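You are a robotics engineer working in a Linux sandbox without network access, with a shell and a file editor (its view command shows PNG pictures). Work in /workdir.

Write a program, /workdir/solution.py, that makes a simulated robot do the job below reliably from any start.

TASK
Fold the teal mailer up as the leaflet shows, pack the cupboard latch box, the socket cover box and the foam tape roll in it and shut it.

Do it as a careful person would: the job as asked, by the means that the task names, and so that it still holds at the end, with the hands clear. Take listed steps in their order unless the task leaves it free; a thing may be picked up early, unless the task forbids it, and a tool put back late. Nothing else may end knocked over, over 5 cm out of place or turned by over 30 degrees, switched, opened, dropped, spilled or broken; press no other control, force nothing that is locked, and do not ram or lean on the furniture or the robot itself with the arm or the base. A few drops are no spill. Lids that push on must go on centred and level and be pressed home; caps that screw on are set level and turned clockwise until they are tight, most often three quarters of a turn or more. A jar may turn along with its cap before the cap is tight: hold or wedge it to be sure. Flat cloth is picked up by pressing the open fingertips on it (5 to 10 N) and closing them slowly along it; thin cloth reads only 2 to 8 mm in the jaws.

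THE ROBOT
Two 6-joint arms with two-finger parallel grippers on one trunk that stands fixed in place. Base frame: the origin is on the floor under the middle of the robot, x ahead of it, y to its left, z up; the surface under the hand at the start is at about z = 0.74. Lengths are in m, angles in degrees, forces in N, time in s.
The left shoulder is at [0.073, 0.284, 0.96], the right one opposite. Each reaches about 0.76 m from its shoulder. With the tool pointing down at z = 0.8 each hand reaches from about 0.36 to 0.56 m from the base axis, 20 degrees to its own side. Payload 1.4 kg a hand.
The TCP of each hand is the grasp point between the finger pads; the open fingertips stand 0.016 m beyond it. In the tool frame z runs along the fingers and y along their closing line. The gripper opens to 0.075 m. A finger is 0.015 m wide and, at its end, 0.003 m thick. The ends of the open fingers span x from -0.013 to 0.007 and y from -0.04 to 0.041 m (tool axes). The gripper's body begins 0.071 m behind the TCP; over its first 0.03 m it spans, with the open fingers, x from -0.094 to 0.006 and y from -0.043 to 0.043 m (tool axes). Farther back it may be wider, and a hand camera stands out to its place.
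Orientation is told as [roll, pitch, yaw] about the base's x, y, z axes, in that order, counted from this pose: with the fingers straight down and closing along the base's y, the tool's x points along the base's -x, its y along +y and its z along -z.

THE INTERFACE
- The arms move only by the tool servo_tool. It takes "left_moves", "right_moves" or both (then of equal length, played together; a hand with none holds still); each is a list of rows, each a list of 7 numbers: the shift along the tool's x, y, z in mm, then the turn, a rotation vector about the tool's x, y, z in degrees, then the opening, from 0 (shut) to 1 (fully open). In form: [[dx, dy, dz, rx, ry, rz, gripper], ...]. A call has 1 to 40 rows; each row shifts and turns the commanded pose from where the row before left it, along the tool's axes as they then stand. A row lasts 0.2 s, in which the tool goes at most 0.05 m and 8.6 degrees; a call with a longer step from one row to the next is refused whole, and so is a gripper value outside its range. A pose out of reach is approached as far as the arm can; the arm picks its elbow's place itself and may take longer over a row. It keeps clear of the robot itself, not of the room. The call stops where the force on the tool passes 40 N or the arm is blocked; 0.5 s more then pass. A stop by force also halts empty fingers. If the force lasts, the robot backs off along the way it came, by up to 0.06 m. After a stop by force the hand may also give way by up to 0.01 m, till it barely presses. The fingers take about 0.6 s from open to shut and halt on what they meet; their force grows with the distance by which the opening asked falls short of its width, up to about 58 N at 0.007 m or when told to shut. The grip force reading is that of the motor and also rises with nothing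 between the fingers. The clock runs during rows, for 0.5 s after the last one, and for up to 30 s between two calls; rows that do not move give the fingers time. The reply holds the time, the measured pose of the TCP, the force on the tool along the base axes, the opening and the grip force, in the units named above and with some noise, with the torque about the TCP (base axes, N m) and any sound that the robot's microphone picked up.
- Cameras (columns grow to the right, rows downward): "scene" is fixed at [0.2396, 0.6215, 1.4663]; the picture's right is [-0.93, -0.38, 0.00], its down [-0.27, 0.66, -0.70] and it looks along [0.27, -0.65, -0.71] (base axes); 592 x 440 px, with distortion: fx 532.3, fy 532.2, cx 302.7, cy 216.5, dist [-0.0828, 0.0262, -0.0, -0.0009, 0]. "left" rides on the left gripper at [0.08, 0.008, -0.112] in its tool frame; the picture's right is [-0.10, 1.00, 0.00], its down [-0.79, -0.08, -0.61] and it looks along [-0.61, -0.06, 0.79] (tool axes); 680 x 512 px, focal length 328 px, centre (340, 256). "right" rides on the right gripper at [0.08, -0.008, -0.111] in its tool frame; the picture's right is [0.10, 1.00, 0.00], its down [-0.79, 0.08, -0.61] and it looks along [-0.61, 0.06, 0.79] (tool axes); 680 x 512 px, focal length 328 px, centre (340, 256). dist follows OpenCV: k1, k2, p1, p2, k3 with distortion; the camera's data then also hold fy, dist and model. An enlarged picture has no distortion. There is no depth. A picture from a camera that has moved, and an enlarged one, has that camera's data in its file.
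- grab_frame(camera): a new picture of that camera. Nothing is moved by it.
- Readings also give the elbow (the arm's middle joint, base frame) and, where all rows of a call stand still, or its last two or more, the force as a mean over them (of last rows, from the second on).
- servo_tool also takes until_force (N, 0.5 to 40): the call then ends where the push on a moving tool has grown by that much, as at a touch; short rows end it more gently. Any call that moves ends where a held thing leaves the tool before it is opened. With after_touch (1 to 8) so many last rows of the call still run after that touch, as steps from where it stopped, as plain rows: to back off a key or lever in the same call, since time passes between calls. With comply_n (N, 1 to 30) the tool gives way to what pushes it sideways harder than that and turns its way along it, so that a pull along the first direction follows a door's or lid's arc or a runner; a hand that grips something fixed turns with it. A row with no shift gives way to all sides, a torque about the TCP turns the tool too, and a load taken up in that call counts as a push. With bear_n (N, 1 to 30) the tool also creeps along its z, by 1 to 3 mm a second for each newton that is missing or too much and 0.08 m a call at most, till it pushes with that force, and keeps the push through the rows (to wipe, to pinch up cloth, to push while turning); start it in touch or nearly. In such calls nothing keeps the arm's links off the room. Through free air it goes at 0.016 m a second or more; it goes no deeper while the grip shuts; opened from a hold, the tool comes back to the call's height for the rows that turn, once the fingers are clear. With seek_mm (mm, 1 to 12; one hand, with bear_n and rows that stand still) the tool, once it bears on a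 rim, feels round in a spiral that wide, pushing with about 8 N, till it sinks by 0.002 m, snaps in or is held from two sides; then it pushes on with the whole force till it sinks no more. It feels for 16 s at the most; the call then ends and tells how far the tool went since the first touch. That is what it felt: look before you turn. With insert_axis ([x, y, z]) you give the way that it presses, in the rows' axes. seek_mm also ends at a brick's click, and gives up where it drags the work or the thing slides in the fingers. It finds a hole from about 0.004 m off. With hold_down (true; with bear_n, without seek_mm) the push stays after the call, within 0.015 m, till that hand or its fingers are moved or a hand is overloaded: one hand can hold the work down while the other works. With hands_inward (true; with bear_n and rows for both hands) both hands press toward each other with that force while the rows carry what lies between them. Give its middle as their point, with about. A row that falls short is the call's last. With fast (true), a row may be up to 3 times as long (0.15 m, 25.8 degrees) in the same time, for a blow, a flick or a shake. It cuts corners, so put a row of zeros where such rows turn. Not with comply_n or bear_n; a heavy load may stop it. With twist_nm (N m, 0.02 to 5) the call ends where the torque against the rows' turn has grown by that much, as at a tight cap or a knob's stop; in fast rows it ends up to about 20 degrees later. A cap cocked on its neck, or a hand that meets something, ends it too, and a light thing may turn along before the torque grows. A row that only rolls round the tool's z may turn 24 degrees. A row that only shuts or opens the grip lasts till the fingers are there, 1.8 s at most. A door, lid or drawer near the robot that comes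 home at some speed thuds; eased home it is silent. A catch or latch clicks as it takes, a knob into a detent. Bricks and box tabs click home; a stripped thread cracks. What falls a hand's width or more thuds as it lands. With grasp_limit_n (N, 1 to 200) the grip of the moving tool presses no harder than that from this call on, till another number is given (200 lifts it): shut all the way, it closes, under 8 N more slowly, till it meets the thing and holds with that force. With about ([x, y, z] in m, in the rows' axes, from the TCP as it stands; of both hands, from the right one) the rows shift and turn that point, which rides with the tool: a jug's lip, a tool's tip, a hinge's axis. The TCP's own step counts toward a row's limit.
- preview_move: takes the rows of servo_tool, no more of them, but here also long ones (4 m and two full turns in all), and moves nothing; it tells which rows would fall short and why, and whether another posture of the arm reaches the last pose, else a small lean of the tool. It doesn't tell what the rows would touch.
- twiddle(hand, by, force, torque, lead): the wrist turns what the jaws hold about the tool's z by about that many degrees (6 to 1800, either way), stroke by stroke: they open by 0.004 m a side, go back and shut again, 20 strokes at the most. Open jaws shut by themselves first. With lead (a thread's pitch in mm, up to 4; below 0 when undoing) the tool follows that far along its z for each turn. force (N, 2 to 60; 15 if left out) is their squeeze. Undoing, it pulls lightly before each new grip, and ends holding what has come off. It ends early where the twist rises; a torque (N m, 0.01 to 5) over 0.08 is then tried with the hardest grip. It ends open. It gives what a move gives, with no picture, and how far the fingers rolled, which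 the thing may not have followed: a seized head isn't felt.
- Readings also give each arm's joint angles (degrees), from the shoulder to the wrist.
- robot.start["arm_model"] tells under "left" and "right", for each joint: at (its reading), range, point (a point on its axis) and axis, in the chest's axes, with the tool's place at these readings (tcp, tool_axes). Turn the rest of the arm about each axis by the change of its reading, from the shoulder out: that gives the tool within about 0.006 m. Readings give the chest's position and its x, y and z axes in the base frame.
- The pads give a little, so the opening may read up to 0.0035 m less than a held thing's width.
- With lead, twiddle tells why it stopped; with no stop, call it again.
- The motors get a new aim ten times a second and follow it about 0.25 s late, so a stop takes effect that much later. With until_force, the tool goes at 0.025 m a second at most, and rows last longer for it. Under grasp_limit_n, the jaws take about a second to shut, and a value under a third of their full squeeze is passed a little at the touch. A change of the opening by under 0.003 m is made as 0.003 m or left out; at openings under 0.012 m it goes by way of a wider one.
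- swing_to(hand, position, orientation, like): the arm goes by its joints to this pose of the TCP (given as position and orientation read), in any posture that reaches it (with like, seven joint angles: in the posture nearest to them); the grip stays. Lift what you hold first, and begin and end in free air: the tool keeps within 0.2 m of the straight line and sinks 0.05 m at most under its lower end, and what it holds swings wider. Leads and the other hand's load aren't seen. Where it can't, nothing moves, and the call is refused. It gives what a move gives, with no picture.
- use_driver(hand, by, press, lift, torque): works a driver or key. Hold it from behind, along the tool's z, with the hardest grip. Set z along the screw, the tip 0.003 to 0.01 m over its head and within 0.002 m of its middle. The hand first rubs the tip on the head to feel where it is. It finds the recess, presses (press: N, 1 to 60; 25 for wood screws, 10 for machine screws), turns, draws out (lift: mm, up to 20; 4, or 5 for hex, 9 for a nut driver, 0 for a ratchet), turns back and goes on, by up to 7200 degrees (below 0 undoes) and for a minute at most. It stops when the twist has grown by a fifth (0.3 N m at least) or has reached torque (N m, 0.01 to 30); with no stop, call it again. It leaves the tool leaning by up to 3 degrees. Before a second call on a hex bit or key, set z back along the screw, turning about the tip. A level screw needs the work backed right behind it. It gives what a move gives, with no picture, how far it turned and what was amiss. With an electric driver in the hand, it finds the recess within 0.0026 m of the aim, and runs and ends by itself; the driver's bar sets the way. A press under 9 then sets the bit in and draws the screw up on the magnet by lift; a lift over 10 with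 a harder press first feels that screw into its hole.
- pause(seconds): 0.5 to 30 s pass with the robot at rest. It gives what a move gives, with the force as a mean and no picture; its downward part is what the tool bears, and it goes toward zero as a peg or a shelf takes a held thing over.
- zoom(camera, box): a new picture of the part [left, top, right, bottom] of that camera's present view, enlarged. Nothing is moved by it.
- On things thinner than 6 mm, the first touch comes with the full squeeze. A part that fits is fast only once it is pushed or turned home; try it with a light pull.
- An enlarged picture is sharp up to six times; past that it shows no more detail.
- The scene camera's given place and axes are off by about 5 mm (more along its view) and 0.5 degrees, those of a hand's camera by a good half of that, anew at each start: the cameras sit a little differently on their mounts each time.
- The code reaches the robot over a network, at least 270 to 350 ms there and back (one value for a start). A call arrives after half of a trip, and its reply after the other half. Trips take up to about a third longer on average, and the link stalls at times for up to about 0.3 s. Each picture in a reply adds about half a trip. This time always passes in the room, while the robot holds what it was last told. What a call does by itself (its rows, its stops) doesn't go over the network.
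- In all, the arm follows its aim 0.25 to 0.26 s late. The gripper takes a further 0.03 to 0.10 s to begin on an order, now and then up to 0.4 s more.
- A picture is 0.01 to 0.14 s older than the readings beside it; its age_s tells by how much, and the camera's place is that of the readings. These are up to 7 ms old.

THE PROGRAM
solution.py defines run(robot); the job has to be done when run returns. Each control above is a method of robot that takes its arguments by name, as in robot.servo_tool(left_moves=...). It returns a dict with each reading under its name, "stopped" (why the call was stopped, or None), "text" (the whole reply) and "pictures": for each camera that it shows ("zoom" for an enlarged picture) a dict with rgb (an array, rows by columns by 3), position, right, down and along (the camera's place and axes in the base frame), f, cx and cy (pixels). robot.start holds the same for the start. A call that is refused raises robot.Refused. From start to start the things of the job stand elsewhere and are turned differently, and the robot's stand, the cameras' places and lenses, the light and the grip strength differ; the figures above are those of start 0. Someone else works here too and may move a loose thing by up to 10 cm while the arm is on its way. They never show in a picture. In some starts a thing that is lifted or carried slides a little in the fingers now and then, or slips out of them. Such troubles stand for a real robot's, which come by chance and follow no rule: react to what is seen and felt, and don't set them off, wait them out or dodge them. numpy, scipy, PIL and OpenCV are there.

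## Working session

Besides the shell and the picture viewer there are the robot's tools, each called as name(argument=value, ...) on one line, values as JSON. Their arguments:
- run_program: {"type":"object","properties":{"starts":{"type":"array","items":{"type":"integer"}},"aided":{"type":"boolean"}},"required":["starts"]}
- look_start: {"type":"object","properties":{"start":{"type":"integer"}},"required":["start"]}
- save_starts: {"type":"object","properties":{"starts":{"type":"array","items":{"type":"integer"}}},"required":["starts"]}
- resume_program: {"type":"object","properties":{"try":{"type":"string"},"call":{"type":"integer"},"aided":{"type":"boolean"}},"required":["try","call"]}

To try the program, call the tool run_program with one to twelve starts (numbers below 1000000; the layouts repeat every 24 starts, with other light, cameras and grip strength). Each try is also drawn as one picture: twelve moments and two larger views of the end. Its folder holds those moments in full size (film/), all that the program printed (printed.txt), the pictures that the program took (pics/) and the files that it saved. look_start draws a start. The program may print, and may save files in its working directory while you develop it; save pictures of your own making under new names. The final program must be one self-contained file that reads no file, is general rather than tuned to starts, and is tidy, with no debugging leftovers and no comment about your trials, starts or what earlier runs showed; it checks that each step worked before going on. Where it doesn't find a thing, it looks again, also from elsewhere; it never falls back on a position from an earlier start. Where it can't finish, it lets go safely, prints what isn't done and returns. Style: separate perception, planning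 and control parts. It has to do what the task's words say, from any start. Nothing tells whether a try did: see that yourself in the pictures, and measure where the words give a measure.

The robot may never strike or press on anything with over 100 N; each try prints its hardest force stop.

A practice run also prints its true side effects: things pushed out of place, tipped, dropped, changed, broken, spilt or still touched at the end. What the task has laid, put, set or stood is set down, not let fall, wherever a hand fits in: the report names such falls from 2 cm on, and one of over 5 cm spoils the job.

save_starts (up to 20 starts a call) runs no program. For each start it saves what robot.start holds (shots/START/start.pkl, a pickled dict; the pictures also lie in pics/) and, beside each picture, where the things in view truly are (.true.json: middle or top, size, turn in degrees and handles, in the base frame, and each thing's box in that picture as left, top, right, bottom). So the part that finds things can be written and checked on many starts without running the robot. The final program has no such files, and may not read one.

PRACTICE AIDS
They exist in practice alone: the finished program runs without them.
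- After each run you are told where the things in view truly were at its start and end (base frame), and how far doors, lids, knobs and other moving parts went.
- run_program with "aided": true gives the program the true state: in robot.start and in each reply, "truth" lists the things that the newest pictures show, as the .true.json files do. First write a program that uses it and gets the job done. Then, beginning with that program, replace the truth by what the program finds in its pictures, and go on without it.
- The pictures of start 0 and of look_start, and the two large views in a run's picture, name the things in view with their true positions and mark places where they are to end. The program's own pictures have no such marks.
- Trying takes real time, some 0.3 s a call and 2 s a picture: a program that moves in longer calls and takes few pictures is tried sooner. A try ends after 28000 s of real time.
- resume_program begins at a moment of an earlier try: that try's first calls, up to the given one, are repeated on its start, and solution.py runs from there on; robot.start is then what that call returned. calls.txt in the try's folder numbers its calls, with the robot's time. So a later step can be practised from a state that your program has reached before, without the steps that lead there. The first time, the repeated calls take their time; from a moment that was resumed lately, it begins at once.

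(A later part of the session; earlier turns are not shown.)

View /workdir/dev/a.png

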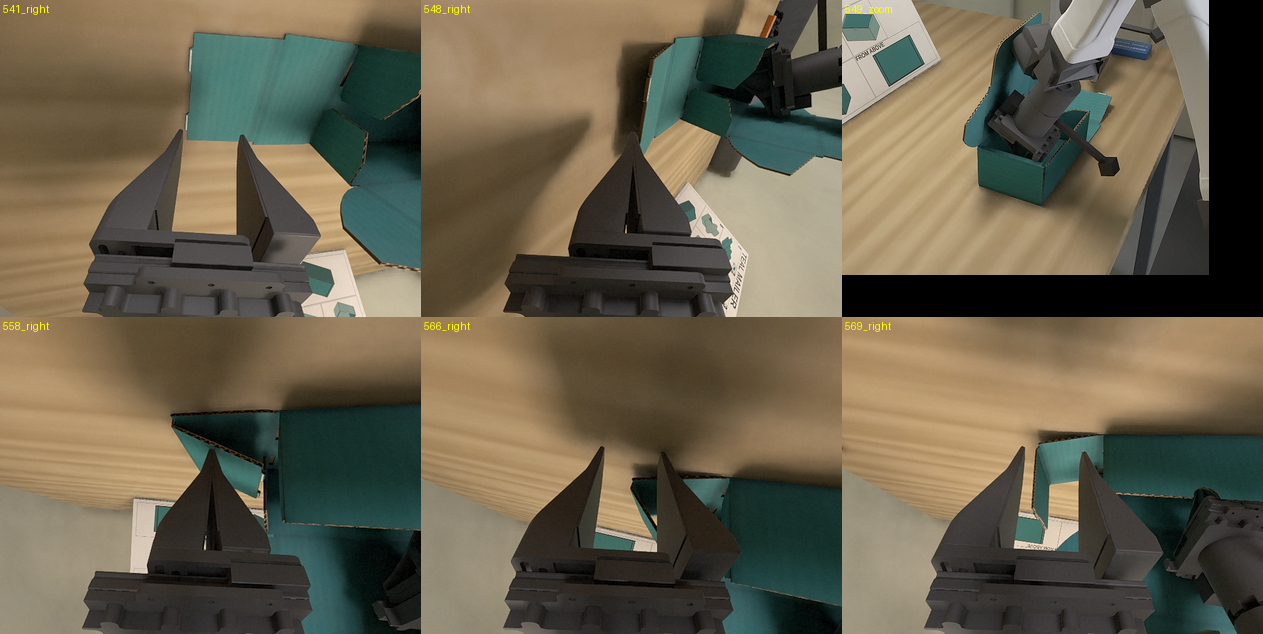

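```bash
cd /workdir; ls; wc -l src/*.py dev/*.py; cat src/moves.py
```

```text
__pycache__
dev
pics
runs
shots
solution.py
src
src_old
start0
   218 src/ctl.py
   165 src/geo.py
   698 src/job.py
   165 src/model.py
   257 src/moves.py
   173 src/plan.py
   144 src/push.py
   438 src/see.py
    13 dev/build.py
     2 dev/cal.py
    40 dev/calfit.py
   262 dev/common.py
     4 dev/e1.py
     7 dev/e2.py
     5 dev/e3.py
    38 dev/exp1.py
    36 dev/exp2.py
    25 dev/exp3.py
    14 dev/exp4.py
    80 dev/harness.py
   132 dev/lib0.py
    40 dev/lib1.py
     9 dev/load.py
    18 dev/m.py
    26 dev/mkcal.py
    48 dev/mock.py
    52 dev/model0.py
    28 dev/ortho.py
    19 dev/parts.py
    68 dev/pnp.py
    22 dev/reach.py
    20 dev/survey.py
    20 dev/survey2.py
    27 dev/t.py
    18 dev/t2.py
    36 dev/t3.py
    11 dev/t4.py
    21 dev/t5.py
    13 dev/t6.py
    12 dev/t7.py
    21 dev/t8.py
    19 dev/t9.py
   117 dev/wrap.py
  3581 total


# ======================================================================= planning: the folding moves
# Paths are in the mailer's frame and written for the left hand.

FRONT, SIDE, BACK = 90.0, 0.0, -90.0  # yaws at which the hand's closing line points outward
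FLAT = Mailer([0, 0, 0])


def moved_by(point, shift):
    return Waypoint(shifted(point.tool, shift), opening=point.opening)


def on_panel(mailer, name, point):
    """A point of the flat blank as it is carried by its panel, and the normal of the panel's inner face."""
    frame = mailer.local[PANEL[name]]
    return apply(frame, point), frame[:3, 2]


class Stroke:
    """The outer fingertip at work in an upright plane through the mailer, pointing inward by tilt."""

    def __init__(self, yaw, aside, tilt, opening=0.0):
        self.plane, self.aside, self.rotation, self.opening = turn("z", yaw), aside, lean(0, -tilt), opening

    def at(self, out, height, inward=0.0, down=0.0):
        tool = pose(self.plane) @ fingertip((self.aside, out, height), self.rotation, self.opening / 2)
        return Waypoint(tool, self.plane @ (0, -inward, -down), self.opening)

    def arc(self, hinge, radius, angle, onward=0.0, squeeze=0.0, down=0.0):
        """On a panel that is folded up by angle, pushing it onward and toward its hinge."""
        cos, sin = cos_sin(angle)
        return self.at(hinge + radius * cos, radius * sin, squeeze * cos + onward * sin, squeeze * sin - onward * cos + down)


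def base_hold(spot, rotation, force):
    over, on = fingertip((*spot, 15), rotation), fingertip((*spot, 2), rotation)
    return [Waypoint(backed(over, 105), opening=0), Waypoint(over), Waypoint(on), Waypoint(on, (0, 0, -force))]


def top_hold():
    over, near, on = (fingertip((-15, 87.5, z), turn("z", 10) @ lean(0, -55)) for z in (95, 82, 76))
    return [Waypoint(shifted(over, (0, 62, 25)), opening=0), Waypoint(over), Waypoint(near), Waypoint(on), Waypoint(on, (0, -3, -20))]


HOLDS = {"from the lid's side": base_hold((12, 25), lean(-90, -15, -28), 24),
         "from the front": base_hold((-18, -15), lean(90, 10, 20), 20),
         "inside": base_hold((7, 38), turn("x", -8) @ lean(0, 0, 31), 26),
         "on the side wall": top_hold()}


def lift_front(aside):
    """The front wall's edge rides up on a finger pad that is pressed against it: way in, lift, way out."""
    pad, under = Stroke(FRONT, aside, 14, 40), Stroke(FRONT, aside, 35, 40)
    return ([pad.at(138, 60), pad.at(138, 10)],
            [pad.at(137, 0, 0, 5), pad.at(126, 0, 0, 5), pad.at(124, 0, 8, 5), pad.at(121, 0, 16, 5), pad.at(121, 0, 16)]
            + [pad.arc(HALF_X, 67, angle, min(5, 0.27 * angle) + 1.5, 16) for angle in (10, 18, 26, 36)],
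            [pad.at(113, 36), pad.at(140, 30), under.at(142, 15)])


def hook_front():
    under = Stroke(FRONT, -30, 35, 40)
    return ([under.at(142, 15), under.at(140, 2), under.at(120, 2)]
            + [under.arc(HALF_X, 60, angle, min(3, 0.2 * angle)) for angle in (12, 30, 45, 60)]
            + [under.arc(HALF_X, 60, 40), under.at(135, 40)])


def fold_front():
    tip = Stroke(FRONT, -25, 48)
    return ([tip.at(140, 30), tip.at(135, 10)]
            + [tip.arc(HALF_X, 58, angle, min(3.5, 0.1 * angle)) for angle in np.linspace(10, 130, 9)],
            [tip.arc(HALF_X, 60, angle) for angle in (110, 90, 65)] + [tip.at(120, 70), tip.at(110, 130)])


def lift_edge(yaw, aside, hinge, edge, squeeze, top):
    """The same for a long run of panels; it ends with the shut fingers before the lifted edge."""
    pad, tip = Stroke(yaw, aside, 12, 40), Stroke(yaw, aside, 55)
    radius = edge - hinge - 2.5
    cos, sin = cos_sin(top)
    return ([pad.at(edge + 12, 60), pad.at(edge + 12, 10)],
            [pad.at(edge + 11, 0, 0, 5), pad.at(edge, 0, 0, 5), pad.at(edge - 1, 0, squeeze + 2, 5), pad.at(edge - 1, 0, squeeze)]
            + [pad.arc(hinge, radius - 0.3 * angle, angle, 1.5, squeeze) for angle in np.linspace(5, top, 5)],
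            [pad.at(hinge + radius * cos + 10, radius * sin - 12), pad.at(edge + 24, radius * sin - 20), tip.at(edge + 24, 30)])


def lift_lid(aside):
    return lift_edge(BACK, aside, HALF_X, LID_END, 7, 29)


def lift_strip(aside):
    return lift_edge(SIDE, aside, HALF_Y, STRIP_END, 6, 25)


def fold_back():
    tip, low = Stroke(BACK, -10, 55), Stroke(BACK, -10, 70)
    return ([tip.at(320, 30), tip.at(312, 7), tip.at(290, 7)]
            + [tip.arc(HALF_X, 226 - 0.15 * angle, angle, 1) for angle in (5, 15, 25, 35, 45, 55, 68)]
            + [tip.at(110, 160, 1.3), tip.at(88, 105, 2), tip.at(66, 60, 3.5)]
            + [tip.arc(HALF_X, 58, angle, 3.5) for angle in (92, 110)],
            [low.at(60, 55), low.at(105, 45)])


def overfold(yaw, top):
    """One wall is bent far inward while the other hand braces the wall opposite.

    Each part is the path of this hand and of the other: way in, both walls inward, this one alone, way out.
    """
    this, that = Stroke(yaw, -10, 70), Stroke(-yaw, -10, 70)
    return [[[tip.at(105, 45)] for tip in (this, that)],
            [[tip.arc(HALF_X, 58, angle, min(3.5, 0.07 * (angle - 60))) for angle in (70, 85, 100, 115, 128)] for tip in (this, that)],
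            [[this.arc(HALF_X, 58, 128, 2, down=3)] * 4 + [this.arc(HALF_X, 58, a, 2, down=5 + (a - 128) / 4) for a in (140, top)],
             [that.arc(HALF_X, radius, angle) for radius, angle in ((58, 110), (50, 90), (40, 70), (40, 45))]],
            [[this.arc(HALF_X, 58, 130, 1)] + [this.arc(HALF_X, 58, angle) for angle in (110, 90, 70)] + [this.at(105, 45)],
             [that.arc(HALF_X, 40, 45), that.arc(HALF_X, 50, 60)] + [that.arc(HALF_X, 58, 60)] * 2 + [that.at(105, 45)]]]


def wall_pinches(mailer):
    """Tool poses on the front wall, for either hand."""
    return [fingertip(on_panel(mailer, "front", (-96, -28 * sign, CARD / 2))[0], lean(90 * sign, 0, 90 - mailer["front"]))
            for sign in (1, -1)]


def fold_ear(mailer, wall, top):
    """Way in, fold, way out."""
    name, front = f"left {wall} ear", wall == "front"

    def at(angle, force=0.0, off=0.0):
        point, normal = on_panel(mailer.but({name: angle}), name, (-74 if front else 74, 131, -4 - off))
        point[2] = np.interp(angle, (30, 90, 147), (19, 24, 20))
        yaw = np.interp(angle, (0, 90, 145), (10, 15, 22) if front else (3, 18, 35))
        return Waypoint(fingertip(point, turn("z", yaw) @ lean(0, -62)), force * normal, 0)

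    start = at(0, off=25 if front else 14)
    return ([moved_by(start, (0, 55, 25)), start],
            [at(angle, min(2.7, 0.15 * angle)) for angle in np.linspace(0, top, 11)],
            [at(angle) for angle in (top - 20, top - 40, 85)] + [moved_by(at(70), (0, 30, 5)), moved_by(at(70), (0, 70, 25))])


def straighten(wall):
    """A nudge that stands the front or the back wall upright: way in, nudge, way out."""
    def at(x, y, z, push=0.0):
        return Waypoint(fingertip((x, y, z), turn("z", 15) @ lean(0, -62)), (push, 0, 0), 0)

    if wall == "front":
        return [at(-90, 135, 50), at(-90, 84, 42)], [at(-65, 84, 42, 1.5)], [at(-85, 84, 42), at(-85, 135, 50)]
    return [at(122, 175, 130), at(122, 125, 130)], [at(52, 125, 132, -0.5)], [at(80, 125, 130), at(80, 175, 130)]


def on_strip(outer, rolled, radius, height):
    folds = {"left outer": outer, "left top": rolled / 2, "left inner": rolled / 2}
    return on_panel(FLAT.but(folds), "left inner", (0, 173.2 + radius, height))


def raise_strip():
    """From under the strip's edge until the outer wall stands; the jaws open on the way."""
    tip = Stroke(SIDE, 0, 55)
    path = [tip.at(STRIP_END + 24, 30), tip.at(STRIP_END + 14, 7)]
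    for angle, tilt, opening in [(a, 55, 0) for a in (0, 8, 18, 29, 40, 50)] + [(60, 53, 20), (70, 50, 45), (80, 47, 65), (88, 45, 75)]:
        point, normal = on_strip(angle, 0, 45, -3)
        point[2] = max(point[2], 7)
        path.append(Waypoint(fingertip(point, turn("x", -tilt) @ lean(0, 0, angle / 6), -opening / 2), 1.2 * (angle > 0) * normal, opening))
    return path


def rolling(rolled):
    """The inner finger has rolled the strip so far over and down; the outer one comes to lie on the outer wall."""
    tilt = np.interp(rolled, (0, 40, 90, 120, 150, 175), (45, 42, 32, 18, 8, 0))
    point, normal = on_strip(91, rolled, np.interp(rolled, (100, 150), (44, 50)), -1)
    outside = HALF_Y + CARD / 2 + np.interp(rolled, (70, 100, 130, 170, 180), (15, 5, 2, 0, -5))
    opening = min(OPEN, (outside - point[1]) / cos_sin(tilt)[0])
    rotation = turn("x", -tilt) @ lean(0, 0, np.interp(rolled, (0, 90), (15, 33)))
    return Waypoint(fingertip(point, rotation, -opening / 2), 3.3 * normal * (0, rolled < 100, 1), opening)


def roll_strip(begun=0):
    return [rolling(rolled) for rolled in (0, 20, 40, 55, *range(70, 181, 10)) if rolled >= begun]


def straddle_strip(outer, rolled):
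    """The open fingers go astride a strip that has sprung back, and stand its outer wall up again."""
    tool = rolling(np.clip(rolled, 70, 100)).tool
    tools = [about((0, HALF_Y, CARD / 2), "x", angle - 91) @ tool for angle in np.linspace(max(outer, 42), 91, 5)]
    return [Waypoint(tool, opening=OPEN) for tool in [backed(tools[0], 70)] + tools]


def packing_path(level):
    """A thing that is held squarely goes in from the side, clear of the lid, and down onto a level: way in, lowering."""
    def at(x, y, z):
        return Waypoint(fingertip((x, y, z + GRASP_HEIGHT), lean(-90, 0, 3)))

    return ([at(-25, 150, 105), at(-15, 0, 95), at(2, 0, 85)],
            [at(2, 0, level + 10), at(2, 0, level), at(2, 0, level)._replace(push=(0, 0, -2))])


OVER_TRAY = Waypoint(fingertip((-8, 20, 95), lean(-90, 0, 3)))


def lid_frame(mailer, angle=None):
    """Takes points of the lid as it stands upright on the upright back wall to where they are."""
    mailer = mailer if angle is None else mailer.but({"lid": angle})
    return mailer.local[PANEL["lid"]] @ inverse(FLAT.but({"back": 90}).local[PANEL["lid"]])


FLAP_HINGE = np.array([HALF_X, 0, CARD / 2 + WALL + LID])


def lid_pinch(mailer):
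    return lid_frame(mailer) @ fingertip((HALF_X, 62, 148), lean(90, -52))


def flap_pinch(mailer):
    return lid_frame(mailer) @ about(FLAP_HINGE, "y", -mailer["flap"]) @ fingertip(FLAP_HINGE + (0, 58, 42), lean(90, -55))


def behind_flap(mailer, angle, off=0.0):
    """The shut fingers behind the tuck flap, with a push of 1 N."""
    frame, (cos, sin) = lid_frame(mailer), cos_sin(angle)
    off += CARD / 2 + 14 * np.tan(np.radians(max(0, 30 - angle)))
    point = apply(frame, FLAP_HINGE + (off * cos - 52 * sin, 25, 52 * cos + off * sin))
    return Waypoint(fingertip(point, lean(0, 0, 35), 0, np.interp(angle, (60, 130), (6, 3))), frame[:3, :3] @ (-cos, 0, -sin), 0)


def fold_wing(mailer, top):
    """One finger sweeps the wing round; the other then closes on the lid's back: way in, fold, way out."""
    frame = lid_frame(mailer)

    def at(angle, force=0.0, off=0.0):
        cos, sin = cos_sin(angle)
        off += CARD / 2 + 18 * np.tan(np.radians(max(0, 20 - angle)))
        x = HALF_X - 46 * sin + off * cos + np.interp(angle, (70, 110), (3, 0))
        opening = min(OPEN, HALF_X + 2 - x) if angle > 90 else OPEN
        tool = frame @ fingertip((x, 82.2 + 46 * cos + off * sin, 130), lean(90, -52), opening / 2, 4)
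        return Waypoint(tool, frame[:3, :3] @ (-force * cos, -force * sin, 0), opening)

    return ([moved_by(at(0, off=15), (0, 50, 20)), at(0, off=15)],
            [at(angle, np.interp(angle, (0, 15, 100, 140), (0, 2.5, 2.5, 0))) for angle in (*range(0, 151, 15), 160, top)],
            [at(angle) for angle in (145, 130, 110, 90, 75)] + [moved_by(at(75), (0, 60, 25))])


def astride_lid(mailer, lid, flap, force, opening=None):
    """One finger bends the flap inward with that force; the other lies on the lid's back unless the opening is given."""
    frame, (cos, sin) = lid_frame(mailer, lid), cos_sin(flap)
    pitch = np.interp(lid, (5, 35, 60), (3, 8, 26))
    rotation = lean(-90, -np.interp(lid, (5, 40), (22, 5)), pitch)
    point = apply(frame, FLAP_HINGE + (CARD / 2 * cos - 47 * sin, -10, 47 * cos + CARD / 2 * sin))
    push = frame[:3, :3] @ (-force * cos, 0, -force * sin)
    if opening is None:
        opening = (apply(frame, FLAP_HINGE + (CARD / 2, 0, 0)) - point) @ frame[:3, 0] / (rotation[:, 1] @ frame[:3, 0]) + 2
        push = push - frame[:3, 0] * np.interp(lid, (10, 30), (0.5, 1.5))
    return Waypoint(fingertip(point, rotation, -opening / 2 - np.interp(flap + lid - pitch, (80, 110), (3, 0)), 5), push, opening)


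def on_lid(mailer, lid, radius):
    """The rear finger on the lid's back, with a push of 1 N."""
    frame = lid_frame(mailer, lid)
    rotation = lean(-90, -5, np.interp(lid, (62, 66, 76, 90), (26, 15, 2, -4)))
    return Waypoint(fingertip(apply(frame, (HALF_X + CARD / 2, -10, CARD / 2 + WALL + radius)), rotation, 32.5, 5), -frame[:3, 0], 65)
```

```bash
cd /workdir; cat src/job.py
```

```text
# ======================================================================= the job


class Survey:
    """Getting to know the robot's errors and the table."""

    def __init__(self, rig):
        self.rig, self.room = rig, rig.room

    def first_sight(self):
        for attempt in range(3):
            views = [self.rig.view("scene")] + [self.rig.view(hand) for hand in HANDS if attempt]
            blank = find_blank(views)
            if blank:
                return Fit(views[:1], blank, FLAT_DOUBT).mailer, views[0]
            for hand in HANDS:
                self.rig.travel(hand, for_hand(hand, pose(lean(-20, -20 - 10 * attempt, 15), (370, 250, 940))))
        raise Trouble("the flat mailer is not to be seen")

    def calibrate(self):
        """Find the joints' offsets and the cameras' true mounts from views of the flat blank."""
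        rig = self.rig
        rig.rest()
        blank, scene = self.first_sight()
        self.room.mailer = blank
        located = locate_camera(scene, blank)
        shots = [("scene", lambda *_: scene.frame, *located)] if located else []
        for hand in HANDS:
            arm = rig[hand]
            postures = viewpoints(arm, apply(blank.place, (15, 0, 0)), self.room, rig.obstacle(hand), (215, 290), 25)
            for angles in varied_tour(postures, arm.posture, 10):
                rig.swing(hand, angles, 0)
                view = rig.view(hand)
                located = locate_camera(view, blank)
                if located:
                    shots.append((hand, arm.camera_model(), *located))
            if sum(shot[0] == hand for shot in shots) < 5:
                raise Trouble(f"the {hand} camera has too few good views of the mailer")
            rig.rest(hand)
        place, errors, misfits = calibrate(shots, blank)
        if np.median(misfits) > 2.5:
            raise Trouble("the views of the mailer do not agree")
        self.room.mailer = blank.at(place)
        for camera, (offsets, shift, mount) in errors.items():
            rig.mounts[camera] = mount
            if camera in HANDS:
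                rig[camera].correct(offsets, shift)

    def side_views(self, hand):
        """Views of the table on one side, each from another place."""
        for tool in (pose(lean(0, 0, 20), (440, 330, 950)), pose(lean(-70, 0, 10), (420, 250, 930)), pose(lean(0, 15, 5), (330, 400, 930))):
            self.rig.travel(hand, for_hand(hand, tool), OPEN)
            yield self.rig.view(hand)

    def map_table(self, items):
        views = [self.rig.view("scene")] + [view for hand in HANDS for view in self.side_views(hand)]
        self.room.table = Table(views, self.room.mailer)
        for item in items:
            item.place = find_item(item, views, self.room.table.margin(plan_points(0)) > -10)
            if item.place is None:
                self.search(item)

    def search(self, item):
        """Look for a thing all over the table, beginning on the side where it was last seen."""
        where, views = self.room.table.margin(plan_points(0)) > -10, [self.rig.view("scene")]
        for hand in HANDS[::-1] if item.place is not None and item.place[1, 3] < 0 else HANDS:
            self.rig.rest(other(hand))
            views += self.side_views(hand)
            self.rig.travel(hand, for_hand(hand, pose(lean(-20, -30, 15), (370, 250, 950))))
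            views.append(self.rig.view(hand))
            item.place = find_item(item, views, where)
            if item.place is not None:
                return
        raise Trouble(f"the {item.name} is not to be seen")


def stay(*push):
    """The hand keeps its aim and pushes with this force."""
    return Waypoint(None, push)


class Bench:
    """The mailer as it was last seen, and moves that are given in its frame for the left hand."""

    def __init__(self, rig):
        self.rig, self.room = rig, rig.room
        self.creased, self.spans, self.holds = set(), {}, {}

    @property
    def mailer(self):
        return self.room.mailer

    def expect(self, folds):
        """Folds that are about to change, each with its least, likeliest and greatest angle."""
        self.room.mailer = self.mailer.but({key: angles[1] for key, angles in folds.items()})
        self.spans.update({key: angles[::2] for key, angles in folds.items()})
        self.creased.update(folds)

    def doubt(self):
        folds = [30 if key in self.spans else 5 if key in self.creased else 0.7 for key in list(PANELS)[1:]]
        return np.array([*((4, 4, 2) if self.holds else (12, 12, 6)), *folds], float)

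    def more_views(self, hand):
        """Ever more views of the mailer; for the later ones a hand that is free goes elsewhere."""
        middle = apply(self.mailer.place, (20, 0, 40))
        yield [self.rig.view(hand)]
        yield [self.rig.view("scene", (middle, 300))]
        yield [self.rig.view(other(hand))]
        if hand not in self.holds:
            arm = self.rig[hand]
            postures = viewpoints(arm, middle, self.room, self.rig.obstacle(hand), (260, 330), 25)
            for angles in varied_tour(postures, arm.posture, 3) if postures else ():
                self.rig.swing(hand, angles)
                yield [self.rig.view(hand)]

    def look(self, hand, least=2):
        """Update the mailer from at least so many views, the first of them by this hand's camera."""
        views = []
        for more in self.more_views(hand):
            views += more
            fit = len(views) >= least and track(views, self.mailer, self.doubt(), self.spans)
            if fit:
                self.room.mailer, self.spans = fit.mailer, {}
                return
        raise Trouble("the mailer is not to be made out")

    def placed(self, hand, point):
        place = self.mailer.place
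        tool = self.rig[hand].aim if point.tool is None else place @ for_hand(hand, point.tool)
        return Waypoint(tool, place[:3, :3] @ (np.array(point.push) * (1, SIDES[hand], 1)), point.opening)

    def play(self, paths, step=15.0, rest=0):
        self.rig.move({hand: [self.placed(hand, point) for point in path] for hand, path in paths.items()}, step, rest)

    def go(self, hand, point):
        self.free(hand)
        point = self.placed(hand, point)
        self.rig.travel(hand, point.tool, point.opening)

    def approach(self, hand, point):
        """Go to where a piece of work begins, and take a last look from there."""
        self.go(hand, point)
        self.look(hand, least=1)
        if gap(self.rig[hand].aim, self.placed(hand, point).tool)[0] > 15:
            self.go(hand, point)

    def press(self, hand, points, force, most, slack=5.0):
        """Follow waypoints whose push of 1 N is scaled to what it takes to keep up with them."""
        arm = self.rig[hand]
        for point in points:
            point = self.placed(hand, point)
            for _ in range(3):
                self.rig.move({hand: [point._replace(push=force * point.push)]}, step=8)
                lag, spent = arm.lag @ point.push, force >= most
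                force = np.clip(force + 0.8 * lag / arm.give(point.push), 0, most)
                if lag < slack or spent:
                    break

    def clear(self, *hands):
        for hand in hands or HANDS:
            self.free(hand)
            self.rig.rest(hand)

    def hold(self, hand, kind):
        """Press the mailer onto the table."""
        if self.holds.get(hand) != kind:
            path = HOLDS[kind]
            self.clear(other(hand))
            self.approach(hand, path[0])
            self.play({hand: path[:-2]}, step=25)
            self.holds[hand] = kind
            self.play({hand: path[-2:]}, step=5, rest=1)

    def pinch(self, hand, kind, tool_for, opening, retreat, down=0.0):
        """Take a panel between the fingers."""
        if self.holds.get(hand) != (kind, opening, retreat):
            self.approach(hand, Waypoint(backed(tool_for(self.mailer), retreat), opening=opening))
            self.play({hand: [Waypoint(backed(tool_for(self.mailer), distance)) for distance in (retreat, 0)]})
            self.holds[hand] = (kind, opening, retreat)
            self.rig.grip(hand, 0, 40)
            if down:
                self.play({hand: [stay(0, 0, -down)]})

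    def free(self, hand):
        """End a hold."""
        kind, tool = self.holds.pop(hand, None), self.rig[hand].aim
        if kind in HOLDS:
            self.rig.move({hand: [tool, shifted(tool, (0, 0, 18)), self.placed(hand, HOLDS[kind][0]).tool]}, step=25)
        elif kind:
            self.rig.move({hand: [tool]})
            self.rig.grip(hand, kind[1])
            self.rig.move({hand: [backed(tool, kind[2])]}, step=20)

    def back_off(self):
        """After a mishap: take the force off, let go of the card and draw the hands back."""
        for hand in HANDS:
            arm = self.rig[hand]
            if hand not in self.holds and self.mailer and self.mailer.distance(np.vstack(arm.parts())) < 25:
                arm.resync()
                if arm.width > 1.5:
                    self.rig.grip(hand, min(OPEN, arm.width + 15))
                self.rig.move({hand: [shifted(backed(arm.aim, 60), (0, 0, 5))]}, step=15)
        self.clear()

    def ensure(self, what, done, action, tries=3):
        """Repeat an action (it is told the number of the attempt) until its result is seen."""
        for attempt in range(tries):
            if done():
                return
            try:
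                action(attempt)
            except Trouble:
                self.back_off()
                self.look("left", least=3)
        if not done():
            raise Trouble(f"could not {what}")


class Handler:
    """Picking the things up and setting them down."""

    def __init__(self, bench, survey):
        self.bench, self.survey, self.rig, self.room = bench, survey, bench.rig, bench.room
        self.items, self.taken_at = packing_list(), None

    def others(self, item):
        return [thing for thing in self.items if thing is not item] + [self.room.mailer]

    def hand_for(self, item):
        return "left" if item.place[1, 3] > 0 else "right"

    def grasp_for(self, item, loose):
        return choose_grasp(self.rig[self.hand_for(item)], item, item.place, self.others(item), loose)

    def sight(self, item, hand, radius=150.0):
        """Update a thing's place from this hand's camera; False if it is not near where it was."""
        view, level = self.rig.view(hand), item.place[2, 3] - TABLE_Z
        seen = find_item(item, [view], np.linalg.norm(plan_points(level) - item.place[:3, 3], axis=2) < radius, level)
        if seen is not None:
            turns = round((heading(item.place) - heading(seen)) / 180)
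            item.place = fit_item(item, view, seen @ pose(turn("z", 0 if item.round else 180 * turns)))
        return seen is not None

    def hover(self, item, loose):
        """Bring a hand close over a thing, wherever it has got to; returns the hand and the grasp."""
        for _ in range(6):
            hand, grasp = self.hand_for(item), self.grasp_for(item, loose)
            if grasp is None:
                raise Trouble(f"the {item.name} is out of reach")

            def still_there(height, tolerance):
                if not self.sight(item, hand):
                    self.withdraw(hand)
                    self.survey.search(item)
                    return False
                near = np.all(np.less(gap(self.rig[hand].aim, backed(item.place @ grasp, height)), tolerance))
                return near and can_grasp(self.rig[hand], item.place @ grasp)

            if abs(item.place[1, 3]) < 250:
                self.bench.clear(other(hand))
            self.rig.travel(hand, backed(item.place @ grasp, 70), OPEN)
            if still_there(70, (18, 10)):
                self.rig.move({hand: [backed(item.place @ grasp, 24)]}, step=15)
                if still_there(24, (10, 8)):
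                    return hand, grasp
                self.withdraw(hand)
        raise Trouble(f"the {item.name} cannot be located")

    def withdraw(self, hand):
        """Draw a hand that is low over the table back along its fingers."""
        tool = self.rig[hand].aim
        if tool[2, 3] < TABLE_Z + 65:
            self.rig.move({hand: [backed(tool, TABLE_Z + 90 - tool[2, 3])]}, step=20)

    def pick(self, item, hand, grasp):
        tool = self.taken_at = item.place @ grasp
        self.rig.move({hand: [tool]}, step=8)
        if not item.size[1] - 12 < self.rig.grip(hand, 0, 14 if item.round else 25) < item.size[1] + 6:
            raise Trouble(f"the {item.name} is not in the fingers")
        self.rig[hand].load = apply(inverse(grasp), item.hull)
        self.rig.move({hand: [shifted(tool, (0, 0, 40))]}, step=15)
        self.check_grip(item, hand)

    def check_grip(self, item, hand):
        if self.rig[hand].width < item.size[1] - 12:
            raise Trouble(f"the {item.name} has slipped out of the fingers")

    def release(self, hand, opening):
        self.rig.grip(hand, opening)
        self.rig[hand].load = np.zeros((0, 3))

    def set_down(self, hand, tool):
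        self.rig.move({hand: [shifted(tool, (0, 0, 10)), tool, Waypoint(tool, (0, 0, -2))]}, step=12)
        self.release(hand, OPEN)
        self.rig.move({hand: [tool, backed(tool, 70)]}, step=25)

    def park(self, item):
        hand, grasp = self.hover(item, loose=True)
        place = parking_place(self.rig[hand], item, grasp, self.others(item), self.room)
        self.pick(item, hand, grasp)
        self.rig.travel(hand, shifted(place @ grasp, (0, 0, 40)))
        self.check_grip(item, hand)
        item.place = place
        self.set_down(hand, place @ grasp)
        if not self.sight(item, hand, 90):
            raise Trouble(f"the {item.name} is not where it was set down")

    def empty_hands(self, item):
        """After a mishap: a thing that is still held goes back to where it was taken."""
        for hand in HANDS:
            arm = self.rig[hand]
            if len(arm.load) and arm.width > item.size[1] - 12:
                self.rig.travel(hand, shifted(self.taken_at, (0, 0, 40)))
                self.set_down(hand, self.taken_at)
            elif len(arm.load) or arm.tool[2, 3] < TABLE_Z + 65:
                self.release(hand, max(arm.width, item.size[1] + 8))
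                self.withdraw(hand)

    def set_aside(self, item):
        for _ in range(4):
            if np.abs(apply(item.place, item.hull)[:, 1]).min() > 420 and self.grasp_for(item, loose=False) is not None:
                return
            try:
                return self.park(item)
            except Trouble:
                self.empty_hands(item)
                self.survey.search(item)
        raise Trouble(f"could not set the {item.name} aside")

    def clear_table(self):
        """The outermost thing goes first, until the blank has room to be turned and folded."""
        for item in sorted(self.items, key=lambda item: -abs(item.place[1, 3])):
            self.set_aside(item)
< truncated lines 336-397 >
...id_hand(self):
        """The hand on the lid's side while the mailer lies sideways."""
        return "left" if wrap(self.mailer["yaw"]) > 0 else "right"

    def lay_sideways(self, items):
        """With the lid to one side, each hand has room behind one of the long walls."""
        bench, planner = self.bench, PushPlanner(self.rig.arms, self.room.table, items)

        def push(_):
            hand, path, expected = planner.next_push(self.mailer.place)
            bench.clear(other(hand))
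            self.rig.travel(hand, path[0].tool, 0)
            self.rig.move({hand: path[1:]}, step=13)
            self.room.mailer = self.mailer.at(expected)
            bench.look(hand)

        bench.clear()
        bench.look("left", least=3)
        bench.ensure("turn the blank", lambda: off_sideways(self.mailer["x"] + 1j * self.mailer["y"], self.mailer["yaw"], self.room.table) < 1,
                     push, tries=30)

    def edge_height(self, name, point):
        return on_panel(self.mailer, name, (*point, 0))[0][2]

    def raise_front(self):
        bench, holder = self.bench, self.lid_hand
        hand = other(holder)

        def advance(attempt):
            bench.hold(holder, "from the lid's side")
            if self.mailer["front"] < 4:
                way_in, lift, way_out = lift_front(-30 - 8 * (attempt % 3))
                bench.approach(hand, way_in[0])
                bench.play({hand: way_in}, step=20)
                bench.expect({"front": (0, 9, 35)})
                bench.play({hand: lift, holder: [stay(0, 0, -24)] * 3 + [stay(-9, 0, -24)]}, step=6)
                bench.play({hand: way_out, holder: [stay(0, 0, -18)]}, step=12)
            else:
                hook, (fold, way_out) = hook_front(), fold_front()
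                bench.go(hand, hook[0])
                bench.expect({"front": (0, 77, 100)})
                bench.play({hand: hook}, step=10)
                bench.play({hand: fold}, step=12)
                self.rig.wait(6)
                bench.play({hand: way_out}, step=18)
            bench.look(hand)

        bench.ensure("raise the front wall", lambda: self.mailer["front"] > 58, advance, tries=8)

    def work_place(self, y, yaw):
        """As far out as the hands like it, if the table's edge and the leaflet allow."""
        table, reaches = self.room.table, np.arange(WORK_X, 369, -5)
        free = [x for x in reaches if table.leaflet_distance(np.array([x, y, TABLE_Z])) > STRIP_END + 25]
        return on_table(max(table.front + 68, free[0] if free else reaches[-1]), y, yaw)

    def carry(self, goal, distance, angle):
        """Slide the mailer to a place by its front wall."""
        bench = self.bench

        def reach(hand, pinch):
            places = [between(self.mailer.place, goal, share) for share in np.linspace(0, 1, 21)]
            return list(takewhile(lambda place: posture_for(self.rig[hand], place @ pinch) is not None, places))

        def slide(_):
            hand, index = max(product(HANDS, (0, 1)), key=lambda pair: len(reach(pair[0], wall_pinches(self.mailer)[pair[1]])))
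            bench.clear(other(hand))
            bench.approach(hand, Waypoint(for_hand(hand, backed(wall_pinches(self.mailer)[index], 75)), opening=45))
            pinch = wall_pinches(self.mailer)[index]
            places = reach(hand, pinch)
            if len(places) < 2:
                raise Trouble("the front wall is out of reach")
            self.rig.move({hand: [backed(places[0] @ pinch, 60), places[0] @ pinch]}, step=15)
            self.rig.grip(hand, 0, 15)
            self.room.mailer = self.mailer.at(places[-1])
            self.rig.move({hand: [shifted(place @ pinch, (0, 0, 3)) for place in places[::2]] + [places[-1] @ pinch]}, step=15)
            self.rig.grip(hand, 40)
            self.rig.move({hand: [backed(places[-1] @ pinch, 75)]}, step=20)
            bench.look(hand)

        bench.ensure("slide the mailer to its place", lambda: np.all(np.less(gap(self.mailer.place, goal), (distance, angle))), slide, tries=5)

    def raise_back(self):
        bench, hand = self.bench, self.lid_hand
        self.carry(self.work_place(-30 * SIDES[hand], 93 * SIDES[hand]), 30, 7)

        def advance(attempt):
            bench.hold(other(hand), "from the front")
            if self.edge_height("flap", (LID_END, 0)) < 11:
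                way_in, lift, way_out = lift_lid(-10 + 12 * (attempt % 3))
                bench.approach(hand, way_in[0])
                bench.play({hand: way_in}, step=20)
                bench.expect({"back": (0, 4, 25), "lid": (0, 2, 25)})
                bench.play({hand: lift}, step=8, rest=3)
                bench.play({hand: way_out}, step=18)
            else:
                fold, way_out = fold_back()
                bench.go(hand, fold[0])
                bench.expect({"back": (5, 60, 90), "lid": (-5, 9, 40), "flap": (-5, 0, 25)})
                bench.play({hand: fold}, step=16)
                self.rig.wait(6)
                bench.play({hand: way_out}, step=14)
            bench.look(hand)

        bench.ensure("raise the back wall", lambda: self.mailer["back"] > 48, advance, tries=8)

    def set_walls(self):
        """Bend both walls far enough over that they spring back to upright."""
        bench = self.bench
        for wall, hand, yaw in (("back", self.lid_hand, BACK), ("front", other(self.lid_hand), FRONT)):
            def bend(attempt):
                hands = (hand, other(hand))
                way_in, both, alone, way_out = (dict(zip(hands, part)) for part in overfold(yaw, 152 + 3 * attempt))
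                for each in hands:
                    if gap(self.rig[each].aim, bench.placed(each, way_in[each][0]).tool)[0] > 30:
                        bench.go(each, way_in[each][0]._replace(tool=backed(way_in[each][0].tool, 50)))
                bench.play(way_in, step=20)
                bench.expect({"back": (55, 82, 105), "front": (55, 82, 105), "lid": (-5, self.mailer["lid"], 35)})
                bench.play(both, step=10)
                bench.play(alone, step=8)
                self.rig.wait(8)
                bench.play(way_out, step=12)
                bench.look(hand, least=3)

            bend(0)
            bench.ensure(f"set the {wall} wall upright", lambda: self.mailer[wall] > 79, lambda attempt: bend(attempt + 1), tries=2)

    def face_robot(self):
        for hand in HANDS:
            self.rig.move({hand: [backed(self.rig[hand].aim, 50)]})
        self.carry(self.work_place(0, 0), 20, 10)
        self.carry(on_table(WORK_X, 0, 0), 10, 3)

    def fold_ears(self):
        bench = self.bench
        for hand, wall in product(("right", "left"), ("front", "back")):
            name = f"{hand} {wall} ear"

            def fold(attempt):
                top = 147 + 4 * attempt
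                bench.hold(other(hand), "inside")
                bench.approach(hand, fold_ear(self.mailer, wall, top)[0][0])
                way_in, sweep, way_out = fold_ear(self.mailer, wall, top)
                bench.play({hand: way_in}, step=25)
                bench.expect({name: (0, 93, 125)})
                bench.play({hand: sweep}, step=10)
                self.rig.wait(7)
                bench.play({hand: way_out})
                bench.look(hand)

            bench.ensure(f"fold the {name} in", lambda: self.mailer[name] > 84, fold)

    def straighten_walls(self, hand):
        for wall in ("back", "front"):
            if self.mailer[wall] < 88:
                way_in, nudge, way_out = straighten(wall)
                self.bench.go(hand, way_in[0])
                self.bench.play({hand: way_in[1:]}, step=25)
                self.bench.expect({wall: (70, 88, 100)})
                self.bench.play({hand: nudge}, step=8, rest=2)
                self.bench.play({hand: way_out})

    def seat_tabs(self, hand):
        """Pinch the rolled wall and bear down on it; as the grip eases, the inner wall slides down to its slots."""
        rig = self.rig
        rig.grip(hand, 0, 50)
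        tool = rig[hand].tool
        for squeeze in (14, 10):
            rig.move({hand: [Waypoint(tool, (0, 0, -26))]}, rest=4, grasp_limit_n=squeeze)
        rig.move({hand: [rig[hand].tool]})
        rig.grip(hand, 40)
        rig.move({hand: [backed(rig[hand].aim, 90)]}, step=15)

    def roll_side(self, hand):
        """One side wall goes up, and its top and inner wall are rolled in until the tabs click into their slots."""
        bench, (outer, top, inner) = self.bench, (f"{hand} {part}" for part in ("outer", "top", "inner"))
        clicks = self.rig.clicks

        def advance(attempt):
            rolled = self.mailer[top] + self.mailer[inner]
            if rolled > 160 and self.mailer[outer] > 80:
                path = HOLDS["on the side wall"]
                bench.approach(hand, path[0])
                bench.play({hand: path[:-2]}, step=20)
                bench.play({hand: path[-2:]}, step=5, rest=3)
                bench.play({hand: path[-2::-1]}, step=20)
                bench.expect({outer: (30, 88, 100), top: (10, 85, 110), inner: (45, 95, 110)})
            elif self.edge_height(inner, (0, SIDES[hand] * STRIP_END)) < 10:
                bench.hold(other(hand), "inside")
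                self.straighten_walls(hand)
                way_in, lift, way_out = lift_strip((0, 12, -12)[attempt % 3])
                bench.approach(hand, way_in[0])
                bench.play({hand: way_in}, step=20)
                bench.expect({outer: (0, 8, 30), inner: (0, 10, 30)})
                bench.play({hand: lift}, step=8, rest=10)
                bench.play({hand: way_out}, step=18)
            else:
                bench.hold(other(hand), "inside")
                way_in = raise_strip() if rolled < 45 else straddle_strip(self.mailer[outer], rolled)
                bench.go(hand, way_in[0])
                bench.expect({outer: (30, 88, 100), top: (10, 85, 110), inner: (45, 95, 110)})
                bench.play({hand: way_in}, step=16 if rolled < 45 else 10)
                bench.play({hand: roll_strip(0 if rolled < 45 else min(rolled, 100))}, step=7, rest=1)
                self.seat_tabs(hand)
            bench.look(hand)

        bench.ensure(f"lock the {hand} side wall", lambda: self.rig.clicks >= clicks + 2 and self.mailer[outer] > 80, advance, tries=7)


class Closer:
    """The leaflet's last two steps."""

    def __init__(self, bench):
        self.bench, self.rig, self.room = bench, bench.rig, bench.room

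    @property
    def mailer(self):
        return self.room.mailer

    def fold_flap(self):
        bench = self.bench

        def fold(attempt):
            top = 108 + 6 * attempt
            bench.pinch("right", "lid", lid_pinch, 60, 95)
            bench.approach("left", moved_by(behind_flap(self.mailer, 0, 20), (0, 0, 40)))
            bench.play({"left": [moved_by(behind_flap(self.mailer, 0, off), (0, 0, 0)) for off in (20, 0)]})
            bench.expect({"flap": (0, 58, 100)})
            bench.press("left", [behind_flap(self.mailer, angle) for angle in np.linspace(15, top, 10)], 3.5, 9)
            way_out = [moved_by(behind_flap(self.mailer, angle), (0, 0, 0)) for angle in (top - 15, top - 35, 40)]
            bench.play({"left": way_out + [moved_by(way_out[-1], (0, 90, 20))]})
            bench.look("left")

        bench.ensure("fold the tuck flap", lambda: self.mailer["flap"] > 48, fold)

    def fold_wings(self):
        bench = self.bench
        for hand in HANDS:
            name = f"{hand} wing"

            def fold(attempt):
                if hand == "left":
                    bench.pinch("right", "lid", lid_pinch, 60, 95)
                else:
                    bench.pinch("left", "flap", flap_pinch, 40, 60, down=6)
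                bench.approach(hand, fold_wing(self.mailer, 168)[0][0])
                way_in, sweep, way_out = fold_wing(self.mailer, 168 + 3 * attempt)
                bench.play({hand: way_in})
                bench.expect({name: (0, 99, 130)})
                bench.play({hand: sweep}, step=8)
                self.rig.wait(7)
                bench.play({hand: way_out}, step=12)
                bench.look(hand)

            bench.ensure(f"fold the {name}", lambda: self.mailer[name] > 91, fold)

    def shut(self):
        bench, hand = self.bench, "right"

        def close(attempt):
            bench.free("left")
            bench.hold("left", "on the side wall")
            bench.approach(hand, moved_by(astride_lid(self.mailer, self.mailer["lid"], self.mailer["flap"], 0, 60), (0, 0, 25)))
            mailer, lid, flap = self.mailer, self.mailer["lid"], self.mailer["flap"]
            bench.expect({"lid": (30, 88, 95), "flap": (40, 90, 110)})
            bench.play({hand: [astride_lid(mailer, lid, angle, force, 55)
                               for angle, force in zip(np.linspace(flap, 114, 6), np.linspace(0, 5.5, 6))]}, step=6, rest=2)
            path = [astride_lid(mailer, angle, 114, 5.5) for angle in (12, 20, 28, 34, 40, 45, 50, 54, 58, 62) if angle > lid]
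            bench.play({hand: path}, step=5, rest=1)
            rear = apply(inverse(lid_frame(mailer, 62)) @ path[-1].tool, (0, path[-1].opening / 2, TIP))[2] - WALL - CARD / 2
            bench.press(hand, [on_lid(mailer, angle, rear) for angle in (64, 68, 73, 78, 84, 90)], 3, 12, slack=3)
            self.rig.wait(10)
            tool = self.rig[hand].aim
            self.rig.move({hand: [tool, shifted(tool, (0, 0, 15)), shifted(tool, (0, 0, 70))]}, step=8)
            bench.look(hand)

        bench.ensure("shut the lid", lambda: self.mailer["lid"] > 84, close, tries=1)
        bench.clear()


class Job:
    def __init__(self, robot):
        self.rig = Rig(robot, Room())
        self.survey, self.bench = Survey(self.rig), Bench(self.rig)
        self.handler, self.folder, self.closer = Handler(self.bench, self.survey), Folder(self.bench), Closer(self.bench)

    def steps(self):
        survey, handler, folder, closer = self.survey, self.handler, self.folder, self.closer
        return [("find the mailer", survey.calibrate),
                ("find the things", lambda: survey.map_table(handler.items)),
                ("set the things aside", handler.clear_table),
                ("lay the blank sideways", lambda: folder.lay_sideways(handler.items)),
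                ("raise the front wall", folder.raise_front),
                ("raise the back wall", folder.raise_back),
                ("set both walls upright", folder.set_walls),
                ("turn the mailer to the front", folder.face_robot),
                ("fold the four ears in", folder.fold_ears),
                ("roll the left side wall", lambda: folder.roll_side("left")),
                ("roll the right side wall", lambda: folder.roll_side("right")),
                ("pack the things", handler.pack),
                ("fold the tuck flap", closer.fold_flap),
                ("fold the lid's wings", closer.fold_wings),
                ("shut the lid", closer.shut)]
```

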